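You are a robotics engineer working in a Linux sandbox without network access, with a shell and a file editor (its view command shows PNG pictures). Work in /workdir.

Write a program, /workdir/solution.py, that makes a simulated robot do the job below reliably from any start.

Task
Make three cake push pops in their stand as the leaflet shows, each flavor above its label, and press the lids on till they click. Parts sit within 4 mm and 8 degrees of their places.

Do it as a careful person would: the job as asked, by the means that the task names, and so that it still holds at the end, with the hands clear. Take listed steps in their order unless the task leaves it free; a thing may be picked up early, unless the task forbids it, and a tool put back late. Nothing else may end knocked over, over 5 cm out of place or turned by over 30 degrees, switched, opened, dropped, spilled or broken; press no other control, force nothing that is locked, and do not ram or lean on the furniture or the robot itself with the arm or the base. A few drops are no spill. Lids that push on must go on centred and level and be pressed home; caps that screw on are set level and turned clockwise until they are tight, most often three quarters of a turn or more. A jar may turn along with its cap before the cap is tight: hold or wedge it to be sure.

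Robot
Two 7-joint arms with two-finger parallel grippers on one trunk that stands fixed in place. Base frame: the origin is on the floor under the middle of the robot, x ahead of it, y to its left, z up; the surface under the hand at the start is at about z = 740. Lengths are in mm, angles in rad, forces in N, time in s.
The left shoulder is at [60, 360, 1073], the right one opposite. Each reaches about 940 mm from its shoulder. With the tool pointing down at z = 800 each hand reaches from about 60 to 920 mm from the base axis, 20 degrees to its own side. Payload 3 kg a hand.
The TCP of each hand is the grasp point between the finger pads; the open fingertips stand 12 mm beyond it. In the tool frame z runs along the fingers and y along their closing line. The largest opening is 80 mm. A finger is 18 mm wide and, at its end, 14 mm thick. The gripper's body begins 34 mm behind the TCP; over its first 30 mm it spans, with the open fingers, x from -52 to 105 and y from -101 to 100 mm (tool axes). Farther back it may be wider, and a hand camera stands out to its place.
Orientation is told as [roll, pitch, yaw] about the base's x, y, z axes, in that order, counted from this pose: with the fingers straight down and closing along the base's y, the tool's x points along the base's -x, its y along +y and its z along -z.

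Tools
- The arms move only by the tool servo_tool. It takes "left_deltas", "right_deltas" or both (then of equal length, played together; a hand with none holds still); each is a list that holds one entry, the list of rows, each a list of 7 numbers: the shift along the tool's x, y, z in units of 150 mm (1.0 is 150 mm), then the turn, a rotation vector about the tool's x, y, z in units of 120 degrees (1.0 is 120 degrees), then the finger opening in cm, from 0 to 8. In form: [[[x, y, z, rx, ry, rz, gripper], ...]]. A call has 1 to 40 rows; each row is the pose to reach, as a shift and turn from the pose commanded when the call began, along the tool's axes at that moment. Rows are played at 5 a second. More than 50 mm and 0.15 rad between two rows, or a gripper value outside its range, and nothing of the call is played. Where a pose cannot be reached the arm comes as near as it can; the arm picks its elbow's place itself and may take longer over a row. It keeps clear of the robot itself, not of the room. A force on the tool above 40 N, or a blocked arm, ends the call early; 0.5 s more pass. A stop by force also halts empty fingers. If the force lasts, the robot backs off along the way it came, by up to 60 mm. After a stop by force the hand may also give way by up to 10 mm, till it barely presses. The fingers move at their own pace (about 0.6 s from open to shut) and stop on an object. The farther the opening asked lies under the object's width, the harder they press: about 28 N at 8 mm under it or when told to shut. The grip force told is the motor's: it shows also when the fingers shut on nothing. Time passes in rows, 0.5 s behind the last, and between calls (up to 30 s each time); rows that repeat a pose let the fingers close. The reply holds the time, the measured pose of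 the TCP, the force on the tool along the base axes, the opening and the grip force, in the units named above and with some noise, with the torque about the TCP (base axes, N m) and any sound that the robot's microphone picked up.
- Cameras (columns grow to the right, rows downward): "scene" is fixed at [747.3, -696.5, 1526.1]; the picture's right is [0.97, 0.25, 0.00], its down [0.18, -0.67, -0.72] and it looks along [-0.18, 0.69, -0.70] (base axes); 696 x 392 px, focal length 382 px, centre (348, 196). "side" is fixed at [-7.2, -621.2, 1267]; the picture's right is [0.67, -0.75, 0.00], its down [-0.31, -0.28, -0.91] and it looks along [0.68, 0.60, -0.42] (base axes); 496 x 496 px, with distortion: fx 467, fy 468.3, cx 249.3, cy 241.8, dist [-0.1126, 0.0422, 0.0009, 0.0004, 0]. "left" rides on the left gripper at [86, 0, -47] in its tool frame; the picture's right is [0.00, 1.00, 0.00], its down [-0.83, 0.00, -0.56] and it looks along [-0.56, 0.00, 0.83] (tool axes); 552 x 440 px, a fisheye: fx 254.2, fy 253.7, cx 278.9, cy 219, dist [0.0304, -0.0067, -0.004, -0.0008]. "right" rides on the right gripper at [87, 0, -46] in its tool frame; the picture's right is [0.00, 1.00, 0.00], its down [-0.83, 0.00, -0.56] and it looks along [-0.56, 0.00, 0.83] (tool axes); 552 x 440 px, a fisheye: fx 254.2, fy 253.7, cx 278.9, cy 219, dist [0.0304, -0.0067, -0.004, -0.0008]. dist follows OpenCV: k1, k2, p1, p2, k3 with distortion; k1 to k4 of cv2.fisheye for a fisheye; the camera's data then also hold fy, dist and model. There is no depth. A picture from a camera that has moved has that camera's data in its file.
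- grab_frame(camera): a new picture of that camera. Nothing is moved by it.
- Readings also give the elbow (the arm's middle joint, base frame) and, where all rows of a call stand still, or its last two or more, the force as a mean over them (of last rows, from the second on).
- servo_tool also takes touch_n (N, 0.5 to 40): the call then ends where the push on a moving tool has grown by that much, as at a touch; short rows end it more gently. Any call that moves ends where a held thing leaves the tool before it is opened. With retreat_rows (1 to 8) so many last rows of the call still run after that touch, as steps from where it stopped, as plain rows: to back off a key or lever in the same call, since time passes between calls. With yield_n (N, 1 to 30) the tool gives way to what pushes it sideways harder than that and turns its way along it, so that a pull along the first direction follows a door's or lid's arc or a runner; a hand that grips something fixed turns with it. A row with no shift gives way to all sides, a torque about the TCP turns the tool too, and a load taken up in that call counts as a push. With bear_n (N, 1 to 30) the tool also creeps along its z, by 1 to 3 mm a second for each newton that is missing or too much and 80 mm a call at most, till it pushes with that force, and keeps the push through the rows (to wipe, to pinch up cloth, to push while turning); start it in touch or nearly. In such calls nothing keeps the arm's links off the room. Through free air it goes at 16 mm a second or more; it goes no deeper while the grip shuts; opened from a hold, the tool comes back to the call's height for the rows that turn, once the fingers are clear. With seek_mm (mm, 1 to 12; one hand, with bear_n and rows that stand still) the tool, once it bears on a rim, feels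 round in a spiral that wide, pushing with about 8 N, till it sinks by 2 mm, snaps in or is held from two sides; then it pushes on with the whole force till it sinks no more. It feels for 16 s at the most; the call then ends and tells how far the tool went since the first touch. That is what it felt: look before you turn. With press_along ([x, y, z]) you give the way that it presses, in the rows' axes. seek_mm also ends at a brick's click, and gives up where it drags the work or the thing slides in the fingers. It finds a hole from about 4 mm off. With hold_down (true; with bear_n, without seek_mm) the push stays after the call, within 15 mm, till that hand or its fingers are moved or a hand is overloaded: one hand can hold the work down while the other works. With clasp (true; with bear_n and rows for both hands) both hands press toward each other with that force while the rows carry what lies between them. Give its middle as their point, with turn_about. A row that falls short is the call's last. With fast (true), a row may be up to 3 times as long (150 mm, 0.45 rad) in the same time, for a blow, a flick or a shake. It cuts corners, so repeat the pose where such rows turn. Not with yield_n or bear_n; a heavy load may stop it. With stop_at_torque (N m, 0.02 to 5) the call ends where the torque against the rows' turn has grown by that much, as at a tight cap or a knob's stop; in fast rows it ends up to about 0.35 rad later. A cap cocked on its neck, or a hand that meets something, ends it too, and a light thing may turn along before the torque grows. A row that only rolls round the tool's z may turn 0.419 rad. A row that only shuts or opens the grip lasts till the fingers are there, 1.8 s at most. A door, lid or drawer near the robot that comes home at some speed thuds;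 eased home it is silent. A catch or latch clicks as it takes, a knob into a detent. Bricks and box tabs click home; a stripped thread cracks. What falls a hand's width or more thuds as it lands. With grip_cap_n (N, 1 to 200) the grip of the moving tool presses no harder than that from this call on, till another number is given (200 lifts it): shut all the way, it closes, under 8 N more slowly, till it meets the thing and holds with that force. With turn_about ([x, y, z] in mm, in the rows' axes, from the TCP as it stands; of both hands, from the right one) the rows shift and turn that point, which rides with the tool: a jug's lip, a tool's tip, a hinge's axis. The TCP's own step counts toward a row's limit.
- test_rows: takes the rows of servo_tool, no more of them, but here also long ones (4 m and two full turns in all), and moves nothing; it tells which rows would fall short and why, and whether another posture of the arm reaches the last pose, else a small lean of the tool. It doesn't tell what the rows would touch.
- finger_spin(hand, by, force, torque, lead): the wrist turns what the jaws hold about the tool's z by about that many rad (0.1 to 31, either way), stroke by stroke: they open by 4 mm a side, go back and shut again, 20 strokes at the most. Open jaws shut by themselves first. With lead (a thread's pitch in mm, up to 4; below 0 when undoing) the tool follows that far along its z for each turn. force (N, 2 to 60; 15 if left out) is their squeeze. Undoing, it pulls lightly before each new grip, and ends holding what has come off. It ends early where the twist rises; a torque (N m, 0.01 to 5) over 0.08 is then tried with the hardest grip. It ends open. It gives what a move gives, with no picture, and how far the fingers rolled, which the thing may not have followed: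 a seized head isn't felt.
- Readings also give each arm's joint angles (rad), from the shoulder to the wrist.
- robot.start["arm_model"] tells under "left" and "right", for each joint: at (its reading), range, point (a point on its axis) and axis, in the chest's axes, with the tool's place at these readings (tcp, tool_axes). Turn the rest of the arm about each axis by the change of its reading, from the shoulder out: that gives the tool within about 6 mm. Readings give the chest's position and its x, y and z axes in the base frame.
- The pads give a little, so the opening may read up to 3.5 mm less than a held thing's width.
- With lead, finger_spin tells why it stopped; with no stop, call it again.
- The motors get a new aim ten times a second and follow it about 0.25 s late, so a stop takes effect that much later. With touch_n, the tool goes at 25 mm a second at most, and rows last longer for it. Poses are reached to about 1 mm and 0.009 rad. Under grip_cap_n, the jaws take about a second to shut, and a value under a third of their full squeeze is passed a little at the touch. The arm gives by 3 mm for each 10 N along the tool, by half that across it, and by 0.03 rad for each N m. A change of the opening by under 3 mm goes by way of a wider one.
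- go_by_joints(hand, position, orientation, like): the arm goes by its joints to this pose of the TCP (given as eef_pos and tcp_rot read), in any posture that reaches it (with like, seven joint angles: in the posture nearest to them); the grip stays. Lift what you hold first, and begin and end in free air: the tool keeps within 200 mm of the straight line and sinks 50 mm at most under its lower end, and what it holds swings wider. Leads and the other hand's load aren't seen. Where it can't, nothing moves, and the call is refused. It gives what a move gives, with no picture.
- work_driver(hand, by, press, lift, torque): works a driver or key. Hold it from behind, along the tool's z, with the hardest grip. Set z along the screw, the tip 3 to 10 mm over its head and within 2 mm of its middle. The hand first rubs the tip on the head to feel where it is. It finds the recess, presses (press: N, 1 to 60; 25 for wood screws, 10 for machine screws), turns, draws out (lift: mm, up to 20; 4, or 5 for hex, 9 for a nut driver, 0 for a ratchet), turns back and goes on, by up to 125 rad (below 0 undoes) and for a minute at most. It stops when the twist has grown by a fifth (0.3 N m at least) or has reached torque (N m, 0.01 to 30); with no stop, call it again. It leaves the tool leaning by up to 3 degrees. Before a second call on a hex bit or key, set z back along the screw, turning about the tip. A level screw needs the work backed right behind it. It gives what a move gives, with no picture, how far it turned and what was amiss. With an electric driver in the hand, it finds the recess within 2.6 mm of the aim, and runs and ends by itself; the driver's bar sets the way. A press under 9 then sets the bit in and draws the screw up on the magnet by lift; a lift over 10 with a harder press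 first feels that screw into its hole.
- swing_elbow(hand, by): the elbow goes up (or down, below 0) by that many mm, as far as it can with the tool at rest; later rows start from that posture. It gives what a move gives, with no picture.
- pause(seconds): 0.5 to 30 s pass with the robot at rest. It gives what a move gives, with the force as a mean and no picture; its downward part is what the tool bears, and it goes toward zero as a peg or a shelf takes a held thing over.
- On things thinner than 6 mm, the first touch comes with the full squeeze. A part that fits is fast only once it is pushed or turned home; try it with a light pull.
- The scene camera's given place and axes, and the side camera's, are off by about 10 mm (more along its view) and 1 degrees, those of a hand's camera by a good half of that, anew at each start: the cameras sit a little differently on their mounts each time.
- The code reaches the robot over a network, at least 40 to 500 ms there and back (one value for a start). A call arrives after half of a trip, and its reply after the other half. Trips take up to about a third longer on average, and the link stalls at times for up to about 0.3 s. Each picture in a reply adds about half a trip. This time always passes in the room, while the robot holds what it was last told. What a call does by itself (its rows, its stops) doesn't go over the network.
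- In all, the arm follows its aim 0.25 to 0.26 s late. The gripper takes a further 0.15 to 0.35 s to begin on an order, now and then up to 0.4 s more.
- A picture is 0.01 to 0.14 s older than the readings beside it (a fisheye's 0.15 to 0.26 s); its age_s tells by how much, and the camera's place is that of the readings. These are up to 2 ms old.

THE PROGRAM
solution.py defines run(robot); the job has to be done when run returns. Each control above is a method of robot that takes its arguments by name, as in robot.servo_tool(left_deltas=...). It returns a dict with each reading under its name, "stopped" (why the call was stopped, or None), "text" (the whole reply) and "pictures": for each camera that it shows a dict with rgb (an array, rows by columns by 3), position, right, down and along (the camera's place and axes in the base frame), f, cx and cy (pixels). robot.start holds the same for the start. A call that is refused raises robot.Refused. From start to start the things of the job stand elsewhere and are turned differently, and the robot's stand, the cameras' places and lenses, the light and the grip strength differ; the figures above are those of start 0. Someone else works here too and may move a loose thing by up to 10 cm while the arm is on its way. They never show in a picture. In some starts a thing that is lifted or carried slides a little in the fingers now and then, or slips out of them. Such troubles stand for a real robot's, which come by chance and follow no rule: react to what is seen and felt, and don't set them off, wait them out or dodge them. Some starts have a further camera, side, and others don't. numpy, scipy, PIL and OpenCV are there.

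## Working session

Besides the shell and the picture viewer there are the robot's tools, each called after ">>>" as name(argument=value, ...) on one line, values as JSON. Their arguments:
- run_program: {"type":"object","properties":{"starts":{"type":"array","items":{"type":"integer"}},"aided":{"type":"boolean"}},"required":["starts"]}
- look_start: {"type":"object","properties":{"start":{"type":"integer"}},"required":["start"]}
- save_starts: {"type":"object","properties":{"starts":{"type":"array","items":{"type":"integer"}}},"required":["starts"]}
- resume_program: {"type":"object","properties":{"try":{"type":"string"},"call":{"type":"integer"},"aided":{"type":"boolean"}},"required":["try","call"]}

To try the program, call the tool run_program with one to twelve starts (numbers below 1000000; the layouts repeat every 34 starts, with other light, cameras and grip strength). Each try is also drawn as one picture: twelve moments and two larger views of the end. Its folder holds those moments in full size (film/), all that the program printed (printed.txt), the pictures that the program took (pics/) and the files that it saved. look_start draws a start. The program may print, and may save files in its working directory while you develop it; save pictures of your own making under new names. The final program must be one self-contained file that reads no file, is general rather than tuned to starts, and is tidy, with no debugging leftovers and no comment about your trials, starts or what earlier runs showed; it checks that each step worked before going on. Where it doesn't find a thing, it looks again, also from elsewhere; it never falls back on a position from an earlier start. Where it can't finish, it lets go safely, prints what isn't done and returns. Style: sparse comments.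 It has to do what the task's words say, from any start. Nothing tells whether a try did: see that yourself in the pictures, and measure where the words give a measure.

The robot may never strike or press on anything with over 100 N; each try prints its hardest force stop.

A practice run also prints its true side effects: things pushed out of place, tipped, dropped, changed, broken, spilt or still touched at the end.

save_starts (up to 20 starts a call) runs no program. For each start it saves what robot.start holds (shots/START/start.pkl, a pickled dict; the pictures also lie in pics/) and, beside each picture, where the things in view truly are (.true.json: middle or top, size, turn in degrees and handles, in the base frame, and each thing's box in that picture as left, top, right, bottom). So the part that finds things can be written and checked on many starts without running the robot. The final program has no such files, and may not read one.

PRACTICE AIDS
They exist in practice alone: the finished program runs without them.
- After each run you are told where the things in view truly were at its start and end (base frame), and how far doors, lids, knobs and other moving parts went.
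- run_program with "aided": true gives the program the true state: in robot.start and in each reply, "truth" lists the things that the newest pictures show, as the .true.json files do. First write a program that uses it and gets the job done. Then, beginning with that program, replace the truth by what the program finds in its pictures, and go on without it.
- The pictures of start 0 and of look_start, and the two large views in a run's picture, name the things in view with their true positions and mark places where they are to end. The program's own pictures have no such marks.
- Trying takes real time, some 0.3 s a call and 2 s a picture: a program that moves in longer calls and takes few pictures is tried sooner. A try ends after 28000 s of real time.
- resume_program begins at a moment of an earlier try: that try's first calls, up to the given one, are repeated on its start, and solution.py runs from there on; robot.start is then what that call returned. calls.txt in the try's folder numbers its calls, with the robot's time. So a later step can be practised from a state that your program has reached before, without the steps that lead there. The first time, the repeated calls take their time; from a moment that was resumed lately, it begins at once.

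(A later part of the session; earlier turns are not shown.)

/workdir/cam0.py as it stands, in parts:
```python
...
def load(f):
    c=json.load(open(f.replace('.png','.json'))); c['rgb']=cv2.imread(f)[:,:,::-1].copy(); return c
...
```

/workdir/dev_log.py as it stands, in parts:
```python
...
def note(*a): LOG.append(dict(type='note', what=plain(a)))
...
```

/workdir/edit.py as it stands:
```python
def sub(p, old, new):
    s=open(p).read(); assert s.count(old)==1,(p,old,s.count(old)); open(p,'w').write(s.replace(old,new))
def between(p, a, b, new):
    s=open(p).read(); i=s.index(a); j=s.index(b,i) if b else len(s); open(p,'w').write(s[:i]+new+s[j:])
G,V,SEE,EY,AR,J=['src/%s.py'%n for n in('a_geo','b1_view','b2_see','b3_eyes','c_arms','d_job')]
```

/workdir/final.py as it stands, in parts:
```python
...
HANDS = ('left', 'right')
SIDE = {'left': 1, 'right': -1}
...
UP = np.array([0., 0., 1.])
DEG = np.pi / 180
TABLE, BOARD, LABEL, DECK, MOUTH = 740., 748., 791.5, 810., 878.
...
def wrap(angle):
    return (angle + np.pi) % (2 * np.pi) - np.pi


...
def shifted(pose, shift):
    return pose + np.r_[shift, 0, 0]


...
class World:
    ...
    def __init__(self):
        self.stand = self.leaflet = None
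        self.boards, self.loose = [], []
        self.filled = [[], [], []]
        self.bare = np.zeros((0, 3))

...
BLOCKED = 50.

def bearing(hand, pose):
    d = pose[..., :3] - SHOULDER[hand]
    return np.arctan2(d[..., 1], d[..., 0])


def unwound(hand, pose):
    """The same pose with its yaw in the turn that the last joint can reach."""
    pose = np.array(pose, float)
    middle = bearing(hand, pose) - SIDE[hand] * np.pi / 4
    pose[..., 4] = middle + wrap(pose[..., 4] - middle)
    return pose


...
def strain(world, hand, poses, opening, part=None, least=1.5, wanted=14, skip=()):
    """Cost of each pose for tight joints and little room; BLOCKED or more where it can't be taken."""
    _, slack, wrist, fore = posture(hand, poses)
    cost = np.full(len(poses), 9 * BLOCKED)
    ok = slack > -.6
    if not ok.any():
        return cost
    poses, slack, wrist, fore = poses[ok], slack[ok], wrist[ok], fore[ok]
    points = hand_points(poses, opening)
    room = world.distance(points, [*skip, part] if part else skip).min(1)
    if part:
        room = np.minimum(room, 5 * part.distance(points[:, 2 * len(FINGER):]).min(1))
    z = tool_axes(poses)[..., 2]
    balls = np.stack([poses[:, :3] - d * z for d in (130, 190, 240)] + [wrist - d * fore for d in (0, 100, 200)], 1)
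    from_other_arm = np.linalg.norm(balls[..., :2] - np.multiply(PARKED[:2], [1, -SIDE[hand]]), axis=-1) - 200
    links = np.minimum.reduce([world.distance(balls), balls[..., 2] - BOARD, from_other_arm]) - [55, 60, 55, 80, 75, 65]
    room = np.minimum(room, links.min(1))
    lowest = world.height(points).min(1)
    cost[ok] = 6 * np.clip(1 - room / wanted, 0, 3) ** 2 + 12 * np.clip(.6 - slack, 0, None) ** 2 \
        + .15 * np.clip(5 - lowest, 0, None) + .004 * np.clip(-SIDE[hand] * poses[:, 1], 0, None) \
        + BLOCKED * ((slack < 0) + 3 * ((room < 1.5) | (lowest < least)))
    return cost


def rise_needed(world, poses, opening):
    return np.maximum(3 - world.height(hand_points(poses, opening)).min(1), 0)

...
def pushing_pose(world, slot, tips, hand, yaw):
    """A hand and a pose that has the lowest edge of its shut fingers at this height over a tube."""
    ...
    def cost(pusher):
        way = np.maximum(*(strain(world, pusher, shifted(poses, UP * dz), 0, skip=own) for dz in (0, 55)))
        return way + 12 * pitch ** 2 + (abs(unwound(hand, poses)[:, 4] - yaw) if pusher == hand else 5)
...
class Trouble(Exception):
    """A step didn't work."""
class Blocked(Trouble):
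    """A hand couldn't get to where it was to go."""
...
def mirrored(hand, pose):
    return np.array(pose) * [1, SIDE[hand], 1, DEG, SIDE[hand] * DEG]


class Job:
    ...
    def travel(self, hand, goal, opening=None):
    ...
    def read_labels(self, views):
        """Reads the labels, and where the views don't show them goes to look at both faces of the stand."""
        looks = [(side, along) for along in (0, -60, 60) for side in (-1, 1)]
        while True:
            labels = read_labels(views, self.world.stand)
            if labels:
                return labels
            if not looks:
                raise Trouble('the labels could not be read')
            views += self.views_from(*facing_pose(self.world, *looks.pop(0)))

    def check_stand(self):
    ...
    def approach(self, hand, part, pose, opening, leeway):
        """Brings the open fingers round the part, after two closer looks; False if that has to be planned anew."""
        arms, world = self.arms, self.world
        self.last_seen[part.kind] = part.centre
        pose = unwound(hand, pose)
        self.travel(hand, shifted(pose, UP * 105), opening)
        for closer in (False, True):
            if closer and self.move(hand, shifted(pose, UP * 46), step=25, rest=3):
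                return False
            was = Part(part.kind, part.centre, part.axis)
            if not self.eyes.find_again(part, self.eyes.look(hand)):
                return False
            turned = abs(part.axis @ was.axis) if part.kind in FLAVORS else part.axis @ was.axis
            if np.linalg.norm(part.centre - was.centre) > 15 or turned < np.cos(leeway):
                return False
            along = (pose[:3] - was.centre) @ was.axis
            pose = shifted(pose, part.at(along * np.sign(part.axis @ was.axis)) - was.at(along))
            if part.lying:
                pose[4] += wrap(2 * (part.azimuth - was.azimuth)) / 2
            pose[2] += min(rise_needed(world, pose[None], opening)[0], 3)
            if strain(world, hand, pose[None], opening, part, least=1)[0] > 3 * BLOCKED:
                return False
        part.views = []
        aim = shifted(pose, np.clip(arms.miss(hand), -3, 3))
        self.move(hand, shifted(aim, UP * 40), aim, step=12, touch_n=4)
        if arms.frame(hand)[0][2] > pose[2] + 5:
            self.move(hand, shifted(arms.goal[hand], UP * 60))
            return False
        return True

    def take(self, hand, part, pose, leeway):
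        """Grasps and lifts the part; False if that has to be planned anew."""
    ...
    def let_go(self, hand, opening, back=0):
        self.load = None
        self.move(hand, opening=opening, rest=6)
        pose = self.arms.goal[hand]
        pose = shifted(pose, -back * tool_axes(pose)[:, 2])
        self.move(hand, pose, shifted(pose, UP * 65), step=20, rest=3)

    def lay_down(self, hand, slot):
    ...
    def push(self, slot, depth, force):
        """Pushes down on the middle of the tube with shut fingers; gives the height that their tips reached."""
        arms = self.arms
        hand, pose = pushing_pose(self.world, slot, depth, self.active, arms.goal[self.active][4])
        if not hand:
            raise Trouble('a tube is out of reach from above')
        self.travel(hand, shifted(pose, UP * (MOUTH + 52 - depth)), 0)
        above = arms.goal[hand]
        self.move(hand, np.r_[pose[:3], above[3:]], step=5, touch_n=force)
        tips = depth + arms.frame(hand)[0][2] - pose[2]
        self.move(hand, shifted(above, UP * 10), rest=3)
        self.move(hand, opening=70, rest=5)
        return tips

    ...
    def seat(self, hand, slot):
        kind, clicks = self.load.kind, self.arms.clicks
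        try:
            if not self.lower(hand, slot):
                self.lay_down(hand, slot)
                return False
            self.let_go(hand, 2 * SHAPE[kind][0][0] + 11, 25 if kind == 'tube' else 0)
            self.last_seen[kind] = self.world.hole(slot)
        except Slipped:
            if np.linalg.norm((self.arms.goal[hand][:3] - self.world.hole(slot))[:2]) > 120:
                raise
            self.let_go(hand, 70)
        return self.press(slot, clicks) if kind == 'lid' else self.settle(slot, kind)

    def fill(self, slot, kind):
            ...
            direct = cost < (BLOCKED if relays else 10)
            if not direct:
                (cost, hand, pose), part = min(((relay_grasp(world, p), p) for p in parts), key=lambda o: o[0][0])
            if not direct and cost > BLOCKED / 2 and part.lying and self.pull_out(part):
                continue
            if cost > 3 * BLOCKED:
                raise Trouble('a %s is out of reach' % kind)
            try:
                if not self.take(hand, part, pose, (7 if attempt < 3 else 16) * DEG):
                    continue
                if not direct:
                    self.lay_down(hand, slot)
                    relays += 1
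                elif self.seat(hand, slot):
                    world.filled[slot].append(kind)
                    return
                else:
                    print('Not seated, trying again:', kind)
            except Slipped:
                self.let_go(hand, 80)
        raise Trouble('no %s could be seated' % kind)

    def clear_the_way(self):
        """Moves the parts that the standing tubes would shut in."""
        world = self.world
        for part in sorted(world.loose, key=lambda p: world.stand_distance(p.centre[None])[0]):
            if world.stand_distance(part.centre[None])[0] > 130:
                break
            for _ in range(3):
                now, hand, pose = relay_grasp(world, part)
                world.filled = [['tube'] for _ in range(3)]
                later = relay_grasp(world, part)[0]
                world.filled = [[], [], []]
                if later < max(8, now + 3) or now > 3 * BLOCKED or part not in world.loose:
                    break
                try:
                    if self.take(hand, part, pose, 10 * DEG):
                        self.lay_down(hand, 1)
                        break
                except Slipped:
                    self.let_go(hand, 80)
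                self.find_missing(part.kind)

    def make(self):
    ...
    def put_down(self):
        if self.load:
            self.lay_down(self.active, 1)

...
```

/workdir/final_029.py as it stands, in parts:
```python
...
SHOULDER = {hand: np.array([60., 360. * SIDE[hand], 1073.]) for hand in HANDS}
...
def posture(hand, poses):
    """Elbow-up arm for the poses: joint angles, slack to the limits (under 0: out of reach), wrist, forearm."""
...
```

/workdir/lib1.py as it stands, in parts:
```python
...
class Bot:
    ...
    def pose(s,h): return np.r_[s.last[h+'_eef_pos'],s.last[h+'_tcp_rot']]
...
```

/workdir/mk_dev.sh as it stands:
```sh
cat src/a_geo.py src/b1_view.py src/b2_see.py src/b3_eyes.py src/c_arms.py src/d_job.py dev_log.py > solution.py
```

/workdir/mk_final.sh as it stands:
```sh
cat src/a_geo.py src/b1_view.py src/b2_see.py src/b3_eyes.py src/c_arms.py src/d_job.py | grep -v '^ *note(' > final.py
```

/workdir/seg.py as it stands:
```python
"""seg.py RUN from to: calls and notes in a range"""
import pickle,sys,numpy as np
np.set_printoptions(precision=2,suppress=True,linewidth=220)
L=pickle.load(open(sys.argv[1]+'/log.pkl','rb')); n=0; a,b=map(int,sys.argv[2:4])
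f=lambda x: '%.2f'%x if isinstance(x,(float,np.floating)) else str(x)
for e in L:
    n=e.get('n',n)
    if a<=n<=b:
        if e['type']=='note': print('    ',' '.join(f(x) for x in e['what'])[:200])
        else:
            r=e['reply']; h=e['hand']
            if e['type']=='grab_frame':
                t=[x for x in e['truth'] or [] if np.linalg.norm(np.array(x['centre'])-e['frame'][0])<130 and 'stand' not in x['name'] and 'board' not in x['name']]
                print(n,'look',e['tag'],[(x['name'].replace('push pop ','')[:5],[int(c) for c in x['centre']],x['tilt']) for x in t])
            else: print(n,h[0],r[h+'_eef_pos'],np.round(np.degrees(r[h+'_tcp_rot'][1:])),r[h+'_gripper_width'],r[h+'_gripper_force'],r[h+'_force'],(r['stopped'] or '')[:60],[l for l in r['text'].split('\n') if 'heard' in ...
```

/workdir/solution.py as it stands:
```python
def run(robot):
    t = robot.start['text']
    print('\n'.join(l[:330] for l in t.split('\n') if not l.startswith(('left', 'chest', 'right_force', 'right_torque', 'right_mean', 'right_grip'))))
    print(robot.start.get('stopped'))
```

```bash
cd /workdir && cp final_029.py solution.py && python - <<'E'
import pickle,glob,numpy as np, final_029 as S
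np.set_printoptions(precision=2,suppress=True,linewidth=200)
p=np.array([[916.4,-288.2,1010,.70,-2.33],[915,-290,870,.7,-2.33],[921,-288,765,.7,-2.33]])
j,s,_,_=S.posture('right',p); print(j,s)
rows=[]
for d in sorted(glob.glob('runs/02[2-8]*_start*')):
    try: L=pickle.load(open(d+'/log.pkl','rb'))
    except Exception: continue
    for e in L:
        if e['type']=='servo_tool':
            r=e['reply']; h=e['hand']; pose=np.r_[r[h+'_eef_pos'],r[h+'_tcp_rot'][1:]]
            m,sl,_,_=S.posture(h,pose[None]); q=np.array(r[h+'_joint angles'])
            rows.append((m[0,6],q[6],sl[0],np.hypot(*(pose[:2]-S.SHOULDER[h][:2])),'out of reach' in r['text'],q[2]))
R=np.array(rows); print(len(R),'out of reach',R[:,4].sum())
u=np.abs(R[:,0]+np.pi/4); ex=(R[:,1]-R[:,0])*np.sign(R[:,0]+np.pi/4)
for lo,hi in((1.5,2),(2,2.2),(2.2,2.4),(2.4,2.6),(2.6,2.9)):
    for far in(0,1):
        k=(u>=lo)&(u<hi)&((R[:,3]>780)==far)
        if k.any(): print(lo,hi,'far' if far else 'near',k.sum(),'excess pct 50/90/100',np.percentile(ex[k],[50,90,100]),'oor',R[k,4].sum())
E
sed -n '/def travel/,/def views_from/p' src/d_job.py
```

```text
[[0.02 0.9  0.   1.02 0.69 0.81 1.96]
 [0.03 1.1  0.   1.01 0.82 0.67 1.79]
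 [0.03 1.43 0.   0.67 0.82 0.67 1.8 ]] [0.03 0.2  0.18]
8004 out of reach 1.0
1.5 2 near 1183 excess pct 50/90/100 [0.   0.2  0.42] oor 0.0
1.5 2 far 41 excess pct 50/90/100 [-0.17  0.09  0.1 ] oor 0.0
2 2.2 near 367 excess pct 50/90/100 [0.01 0.16 0.39] oor 0.0
2 2.2 far 61 excess pct 50/90/100 [-0.19  0.02  0.14] oor 0.0
2.2 2.4 near 178 excess pct 50/90/100 [-0.01  0.14  0.4 ] oor 0.0
2.2 2.4 far 92 excess pct 50/90/100 [-0.11  0.13  0.19] oor 0.0
2.4 2.6 near 21 excess pct 50/90/100 [-0.49  0.1   0.25] oor 0.0
2.4 2.6 far 6 excess pct 50/90/100 [-0.11 -0.1  -0.1 ] oor 0.0
2.6 2.9 near 13 excess pct 50/90/100 [-0.72 -0.65 -0.54] oor 0.0
    def travel(self, hand, goal, opening=None):
        if self.active not in (None, hand):
            self.park(self.active)
        self.active = hand
        goal = unwound(hand, goal)
        for attempt in range(3):
            stopped = self.cross(hand, goal, opening)
            if not stopped and self.arms.twisted(hand):
                self.arms.raise_elbow(hand)
            if not stopped and (attempt or not self.arms.twisted(hand)):
                stopped = self.move(hand, goal, rest=3)
                if not stopped:
                    note('drift', self.arms.miss(hand))
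                    self.arms.trim(hand)
                    return
            note('untangle', stopped, self.arms.off_posture(hand))
            if stopped and stopped != OUT_OF_REACH:
                self.move(hand, shifted(self.arms.goal[hand], UP * 40))
            self.park(hand)
            self.active = hand
        raise Blocked('the way was blocked')

    def park(self, hand):
        """Takes the arm aside, where it also has room to go back to its usual posture."""
        arms, parked = self.arms, unwound(hand, mirrored(hand, PARKED))
        if self.cross(hand, parked) or self.move(hand, parked):
            pose = arms.goal[hand]
            reach = (pose[:3] - SHOULDER[hand]) * [1, 1, 0]
            drawn = shifted(pose, unit(reach) * 480 - reach + UP * (parked[2] - pose[2]))
            self.move(hand, np.r_[pose[:2], max(pose[2], 945), pose[3:]], drawn)
        if arms.goal[hand][2] > LEAFLET_TOP + 50 and (arms.off_posture(hand).max() > .3
                                                      or np.linalg.norm(arms.goal[hand] - parked) > 10):
            arms.by_joints(hand, parked)
        if np.linalg.norm((arms.goal[hand] - parked)[:3]) > 100:
            raise Trouble('an arm is stuck')
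        self.active = None

    def views_from(self, hand, pose):
```

```bash
cd /workdir && grep -n 'bearing' src/*.py && python - <<'E'
exec(open('edit.py').read())
sub(G,'''def bearing(hand, pose):
    d = pose[..., :3] - SHOULDER[hand]
    return np.arctan2(d[..., 1], d[..., 0])


''','')
sub(G,'''    middle = bearing(hand, pose) - SIDE[hand] * np.pi / 4
    pose[..., 4] = middle + wrap(pose[..., 4] - middle)
''','''    joints = posture(hand, pose)[0]
    roughly = SIDE[hand] * (joints[..., 6] - joints[..., 0])
    pose[..., 4] = roughly + wrap(pose[..., 4] - roughly)
''')
sub(G,'''        self.boards, self.loose = [], []
''','''        self.boards, self.loose = [], []
        self.barred = {hand: [] for hand in HANDS}
''')
sub(G,'''        + BLOCKED * ((slack < 0) + 3 * ((room < 1.5) | (lowest < least)))
    return cost
''','''        + BLOCKED * ((slack < 0) + 3 * ((room < 1.5) | (lowest < least)))
    for barred in world.barred[hand]:
        off = poses - barred
        cost[ok] += 3 * BLOCKED * ((np.linalg.norm(off[:, :2], axis=1) < 40) & (abs(wrap(off[:, 3:])).max(1) < 30 * DEG))
    return cost
''')
sub(J,'''        raise Blocked('the way was blocked')
''','''        self.world.barred[hand].append(goal)
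        raise Blocked('the way was blocked')

    @contextlib.contextmanager
    def recovering(self, hand):
        """Frees the hand again after a slip, or where the arm doesn't get through."""
        try:
            yield
        except Slipped:
            note('slipped')
            self.let_go(hand, 80)
        except Blocked:
            note('blocked')
            self.put_down()
''')
sub(J,'''        hand, pose = pushing_pose(self.world, slot, depth, self.active, arms.goal[self.active][4])
        if not hand:
            raise Trouble('a tube is out of reach from above')
        self.travel(hand, shifted(pose, UP * (MOUTH + 52 - depth)), 0)
''','''        while True:
            hand, pose = pushing_pose(self.world, slot, depth, self.active, arms.goal[self.active][4])
            if not hand:
                raise Trouble('a tube is out of reach from above')
            with contextlib.suppress(Blocked):
                self.travel(hand, shifted(pose, UP * (MOUTH + 52 - depth)), 0)
                break
''')
sub(J,'''            try:
                if not self.take(hand, part, pose, (7''','''            with self.recovering(hand):
                if not self.take(hand, part, pose, (7''')
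sub(J,'''            except Slipped:
                note('slipped')
                self.let_go(hand, 80)
        raise Trouble('no''','''        raise Trouble('no''')
sub(J,'''                try:
                    if self.take(hand, part, pose, 10 * DEG):
                        self.lay_down(hand, 1)
                        break
                except Slipped:
                    self.let_go(hand, 80)
''','''                with self.recovering(hand):
                    if self.take(hand, part, pose, 10 * DEG):
                        self.lay_down(hand, 1)
                        break
''')
E
sh mk_final.sh; awk 'length>120' final.py; OMP_NUM_THREADS=1 python - <<'E'
import numpy as np, final as N, final_029 as O
np.set_printoptions(precision=2,suppress=True,linewidth=200)
print(N.unwound('right',[916.4,-288.2,1010,.70,3.95]),O.unwound('right',[916.4,-288.2,1010,.70,3.95]))
rng=np.random.default_rng(0)
for h in N.HANDS:
    print(h,N.unwound(h,N.mirrored(h,N.PARKED)),O.unwound(h,N.mirrored(h,N.PARKED)))
    P=rng.uniform([350,-650,760,-1,-4],[950,650,1090,1,4],(40000,5)); j,s,_,_=N.posture(h,P); P=P[s>0]; j=j[s>0]
    a,b=N.unwound(h,P),O.unwound(h,P); d=abs(a-b)[:,4]>1
    rough=N.SIDE[h]*(j[:,6]-j[:,0])
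    # continuity: walk from each pose to the upright mid-range pose along the unwound yaw; joint 7 must not wrap
    def wraps(U):
        T=U.copy(); T[:,3]=0; T[:,4]=np.arctan2(*(U[:,:2]-N.SHOULDER[h][:2]).T[::-1])-N.SIDE[h]*np.pi/4
        J=np.array([N.posture(h,U+(T-U)*t)[0][:,6] for t in np.linspace(0,1,25)]); return (abs(np.diff(J,axis=0)).max(0)>3).mean()
    print(len(P),'differ',d.mean().round(4),'max rough error',abs(a[:,4]-rough).max().round(2),'wraps new/old',wraps(a),wraps(b))
E
```

```text
src/a_geo.py:196:def bearing(hand, pose):
src/a_geo.py:204:    middle = bearing(hand, pose) - SIDE[hand] * np.pi / 4
        cost[ok] += 3 * BLOCKED * ((np.linalg.norm(off[:, :2], axis=1) < 40) & (abs(wrap(off[:, 3:])).max(1) < 30 * DEG))
[ 916.4  -288.2  1010.      0.7    -2.33] [ 916.4  -288.2  1010.      0.7     3.95]
left [ 380.    480.   1080.      0.      0.35] [ 380.    480.   1080.      0.      0.35]
15861 differ 0.028 max rough error 2.16 wraps new/old 0.00018914318138831096 0.014879263602547129
right [ 380.   -480.   1080.      0.     -0.35] [ 380.   -480.   1080.      0.     -0.35]
15926 differ 0.0252 max rough error 2.15 wraps new/old 0.0005023232450081628 0.0148185357277408
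```

```bash
cd /workdir && python - <<'E'
exec(open('edit.py').read())
sub(G,'''        off = poses - barred
        cost[ok] += 3 * BLOCKED * ((np.linalg.norm(off[:, :2], axis=1) < 40) & (abs(wrap(off[:, 3:])).max(1) < 30 * DEG))
''','''        near = np.linalg.norm((poses - barred)[:, :2], axis=1) < 40
        cost[ok] += 3 * BLOCKED * (near & (abs(wrap(poses - barred)[:, 3:]).max(1) < 30 * DEG))
''')
sub(J,'''        pose = unwound(hand, pose)
        self.travel(hand, shifted(pose, UP * 105), opening)
''','''        self.travel(hand, shifted(pose, UP * 105), opening)
        pose = np.r_[pose[:3], arms.goal[hand][3:]]
''')
E
cat > dev_far.py <<'E'

old_direct = direct_grasp
def direct_grasp(world, part, slot):
    cost, hand, pose = old_direct(world, part, slot)
    return (cost + 3 * (part.centre[0] > 900), hand, pose)
E
cat > dev_oldwind.py <<'E'

def unwound(hand, pose):
    pose = np.array(pose, float); d = pose[..., :3] - SHOULDER[hand]
    middle = np.arctan2(d[..., 1], d[..., 0]) - SIDE[hand] * np.pi / 4
    pose[..., 4] = middle + wrap(pose[..., 4] - middle)
    return pose
E
sh mk_dev.sh && cat dev_far.py dev_oldwind.py >> solution.py && python -c "import solution"
```

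```text
(no output)
```

>>> run_program(starts=[4085], aided=true)

```text
start 4085: the program ran to its end; ended at 1054 s after 352 calls; force stops 0; side effects: none; picture: runs/033_start4085/film.png
truly, at the start (base frame, mm): push pop stand middle [566.0, 58.0, 775.0], turned -88.0 degrees; push pop tube middle [723.0, 117.0, 773.0], turned -92.0 degrees; push pop tube middle [727.0, 198.0, 773.0], turned -92.0 degrees; push pop tube middle [730.0, 285.0, 773.0], turned -92.0 degrees; cocoa sponge round middle [716.0, -414.0, 757.0], turned 15.0 degrees; berry sponge round middle [536.0, -222.0, 752.0], turned -53.0 degrees; lemon sponge round middle [675.0, -217.0, 760.0], turned -47.0 degrees; moss sponge round middle [668.0, -110.0, 761.0], turned 159.0 degrees; moss sponge round middle [668.0, 0.0, 761.0], turned -163.0 degrees; moss sponge round middle [923.0, -288.0, 761.0], turned 156.0 degrees; push pop lid middle [818.0, -46.0, 752.0], turned -2.0 degrees; push pop lid middle [666.0, -308.0, 760.0], turned 90.0 degrees; push pop lid middle [425.0, -245.0, 752.0], turned 116.0 degrees; marble tube board middle [733.0, 200.0, 748.0], turned -92.0 degrees; marble sponge board middle [718.0, -280.0, 744.0], turned -90.0 degrees
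truly, at the end (base frame, mm): push pop stand middle [566.0, 58.0, 775.0], turned -88.0 degrees; push pop tube middle [566.0, 57.0, 814.0], turned -173.0 degrees; push pop tube middle [563.0, 142.0, 814.0], turned -166.0 degrees; push pop tube middle [569.0, -28.0, 814.0], turned -10.0 degrees; cocoa sponge round middle [563.0, 142.0, 826.0], turned 17.0 degrees; berry sponge round middle [566.0, 57.0, 826.0], turned 1.0 degrees; lemon sponge round middle [569.0, -29.0, 826.0], turned -45.0 degrees; moss sponge round middle [566.0, 56.0, 860.0], turned 161.0 degrees; moss sponge round middle [568.0, -28.0, 860.0], turned -160.0 degrees; moss sponge round middle [563.0, 142.0, 860.0], turned -89.0 degrees; push pop lid middle [566.0, 57.0, 882.0], turned 106.0 degrees; push pop lid middle [569.0, -28.0, 882.0], turned 122.0 degrees; push pop lid middle [563.0, 143.0, 882.0], turned 118.0 degrees
```

```bash
cd /workdir && sh mk_dev.sh && cat dev_far.py >> solution.py && python -c "import solution"
```

```text
(no output)
```

>>> run_program(starts=[4085], aided=true)

```text
start 4085: the program ran to its end; ended at 1059 s after 361 calls; force stops 0; side effects: none; picture: runs/034_start4085/film.png
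truly, at the start (base frame, mm): push pop stand middle [566.0, 58.0, 775.0], turned -88.0 degrees; push pop tube middle [723.0, 117.0, 773.0], turned -92.0 degrees; push pop tube middle [727.0, 198.0, 773.0], turned -92.0 degrees; push pop tube middle [730.0, 285.0, 773.0], turned -92.0 degrees; cocoa sponge round middle [716.0, -414.0, 757.0], turned 15.0 degrees; berry sponge round middle [536.0, -222.0, 752.0], turned -53.0 degrees; lemon sponge round middle [675.0, -217.0, 760.0], turned -47.0 degrees; moss sponge round middle [668.0, -110.0, 761.0], turned 159.0 degrees; moss sponge round middle [668.0, 0.0, 761.0], turned -163.0 degrees; moss sponge round middle [923.0, -288.0, 761.0], turned 156.0 degrees; push pop lid middle [818.0, -46.0, 752.0], turned -2.0 degrees; push pop lid middle [666.0, -308.0, 760.0], turned 90.0 degrees; push pop lid middle [425.0, -245.0, 752.0], turned 116.0 degrees; marble tube board middle [733.0, 200.0, 748.0], turned -92.0 degrees; marble sponge board middle [718.0, -280.0, 744.0], turned -90.0 degrees
truly, at the end (base frame, mm): push pop stand middle [566.0, 58.0, 775.0], turned -88.0 degrees; push pop tube middle [565.0, 57.0, 814.0], turned -173.0 degrees; push pop tube middle [563.0, 142.0, 814.0], turned -165.0 degrees; push pop tube middle [569.0, -28.0, 814.0], turned -10.0 degrees; cocoa sponge round middle [563.0, 142.0, 826.0], turned 16.0 degrees; berry sponge round middle [567.0, 57.0, 826.0], turned -1.0 degrees; lemon sponge round middle [568.0, -28.0, 826.0], turned -45.0 degrees; moss sponge round middle [569.0, -29.0, 860.0], turned 161.0 degrees; moss sponge round middle [566.0, 57.0, 860.0], turned -163.0 degrees; moss sponge round middle [564.0, 143.0, 860.0], turned -1.0 degrees; push pop lid middle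 [565.0, 57.0, 882.0], turned 24.0 degrees; push pop lid middle [569.0, -28.0, 882.0], turned 121.0 degrees; push pop lid middle [563.0, 142.0, 882.0], turned 121.0 degrees
Not seated, trying again: lid
```

```bash
cd /workdir && python ev.py runs/03[34]_* | sed 's/ snap p89[34]\.[0-9]/ ok/g' | cut -c1-600; python - <<'E'
import pickle,glob,numpy as np
np.set_printoptions(precision=2,suppress=True,linewidth=200)
for d in sorted(glob.glob('runs/03[34]_*')):
    L=pickle.load(open(d+'/log.pkl','rb')); n=0
    for e in L:
        n=e.get('n',n)
        if e['type']=='note' and e['what'][0]=='plan' and e['what'][1]=='moss' and e['what'][2]==0: print(d[5:8],n,e['what'][3],'%.1f'%e['what'][4],e['what'][6])
E
```

```text
033_start4085 |tu> |tu |tu> |tu |tu> |tu |le |be |co tilt13 tilt13 |mo |mo |mo> untangle#227 untangle#233 untangle#239 blocked#243 |mo> |mo |li short5#295 ok |li ok |li ok
034_start4085 |tu> |tu |tu> |tu SLIP#91@[395.6, -30.4, 764.5] |tu> |tu |le |be |co tilt13 tilt12 |mo again(0.20,0.21)#193 tilt37 nt#193 |mo |mo |mo> |mo |li ok |li seated([ 2 -4  3],q0.52)#308 seated([ 3 -3  1],q0.61)#314 perched([567  54 884],q0.55)#314 |li tilt12 tilt11 elbow(0.2>0.2,1mm)#324 ok |li ok
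033 226 False 5.5 [ 918.11 -292.05  765.      0.72    3.95]
033 243 False 5.5 [ 917.34 -292.51  765.     -0.63    0.77]
033 258 True 0.9 [392.   -42.   765.     0.26   5.37]
034 229 False 5.5 [ 918.22 -291.87  765.      0.72    3.95]
034 247 True 0.9 [392.   -42.   765.     0.26   5.37]
```

```bash
cd /workdir && python seg.py runs/034_start4085 89 97 | cut -c1-190; python - <<'E'
import pickle
L=pickle.load(open('/workdir/runs/034_start4085/log.pkl','rb'))
print([e['reply']['stopped'] for e in L if e.get('n')==91])
E
```

```text
89 look pick [('tube', [377, 13, 764], 90)]
     again tube [377.63  12.37 764.7 ] [377.63  12.37 764.7 ] [ 0.39 -0.92  0.  ] 0.62 0.61
90 l [395.6, -30.4, 764.5] [ 45. -67.] 61.1 0.2 [-0.5, 0.6, 0.4]  
91 l [395.6, -30.4, 764.5] [ 45. -67.] 48.3 11.6 [-0.4, 0.3, 0.2] stopped in row 1 (left hand): the held thing left the tool;  
92 l [396.0, -30.3, 824.2] [ 45. -67.] 48.3 11.4 [0.3, 0.5, 0.6]  
93 l [565.2, 56.1, 959.9] [-45. -95.] 48.3 12.3 [0.2, 0.1, -0.2]  
94 l [565.4, 56.3, 934.5] [-45. -95.] 48.3 11.7 [0.4, 0.7, -0.3]  
     drift [-0.06  0.51 -0.11]
95 look align [('tube', [565, 56, 887], 0)]
     held tube [32.82  0.   32.78] [-0.7  -0.   -0.71] [32.61  1.26 34.01] [-0.71  0.   -0.7 ] 0.46
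     target [565.36  57.01 810.  ] [566.42  56.57 810.  ] 0.70
     error [ 0.19  0.53 -3.39] 0.01
96 l [565.8, 57.1, 931.5] [-45. -95.] 48.3 11.6 [0.5, 0.1, -0.2]  
97 l [565.7, 56.8, 869.6] [-45. -95.] 48.3 11.7 [-0.3, -0.4, 0.0]  
     short tube -0.13
['stopped in row 1 (left hand): the held thing left the tool; the commanded pose is now the measured one']
```

```bash
cd /workdir && sh mk_final.sh && cp final.py solution.py && cp final.py final_035.py && python -c "import solution; print('imports')" && grep -c -E 'note\(|open\(|pickle|truth' solution.py; awk 'length>120' solution.py; diff final_029.py solution.py | grep '^[<>]' | cut -c1-125; md5sum solution.py
```

```text
imports
0
>         self.barred = {hand: [] for hand in HANDS}
< def bearing(hand, pose):
<     d = pose[..., :3] - SHOULDER[hand]
<     return np.arctan2(d[..., 1], d[..., 0])
< 
< 
<     middle = bearing(hand, pose) - SIDE[hand] * np.pi / 4
<     pose[..., 4] = middle + wrap(pose[..., 4] - middle)
>     joints = posture(hand, pose)[0]
>     roughly = SIDE[hand] * (joints[..., 6] - joints[..., 0])
>     pose[..., 4] = roughly + wrap(pose[..., 4] - roughly)
>     for barred in world.barred[hand]:
>         near = np.linalg.norm((poses - barred)[:, :2], axis=1) < 40
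>         cost[ok] += 3 * BLOCKED * (near & (abs(wrap(poses - barred)[:, 3:]).max(1) < 30 * DEG))
>         self.world.barred[hand].append(goal)
>     @contextlib.contextmanager
>     def recovering(self, hand):
>         """Frees the hand again after a slip, or where the arm doesn't get through."""
>         try:
>             yield
>         except Slipped:
>             self.let_go(hand, 80)
>         except Blocked:
>             self.put_down()
> 
<         pose = unwound(hand, pose)
>         pose = np.r_[pose[:3], arms.goal[hand][3:]]
<         hand, pose = pushing_pose(self.world, slot, depth, self.active, arms.goal[self.active][4])
<         if not hand:
<             raise Trouble('a tube is out of reach from above')
<         self.travel(hand, shifted(pose, UP * (MOUTH + 52 - depth)), 0)
>         while True:
>             hand, pose = pushing_pose(self.world, slot, depth, self.active, arms.goal[self.active][4])
>             if not hand:
>                 raise Trouble('a tube is out of reach from above')
>             with contextlib.suppress(Blocked):
>                 self.travel(hand, shifted(pose, UP * (MOUTH + 52 - depth)), 0)
>                 break
<             try:
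>             with self.recovering(hand):
<             except Slipped:
<                 self.let_go(hand, 80)
<                 try:
>                 with self.recovering(hand):
<                 except Slipped:
<                     self.let_go(hand, 80)
c14cfb71384ef5fc5a43dddee1aab2e6  solution.py
```

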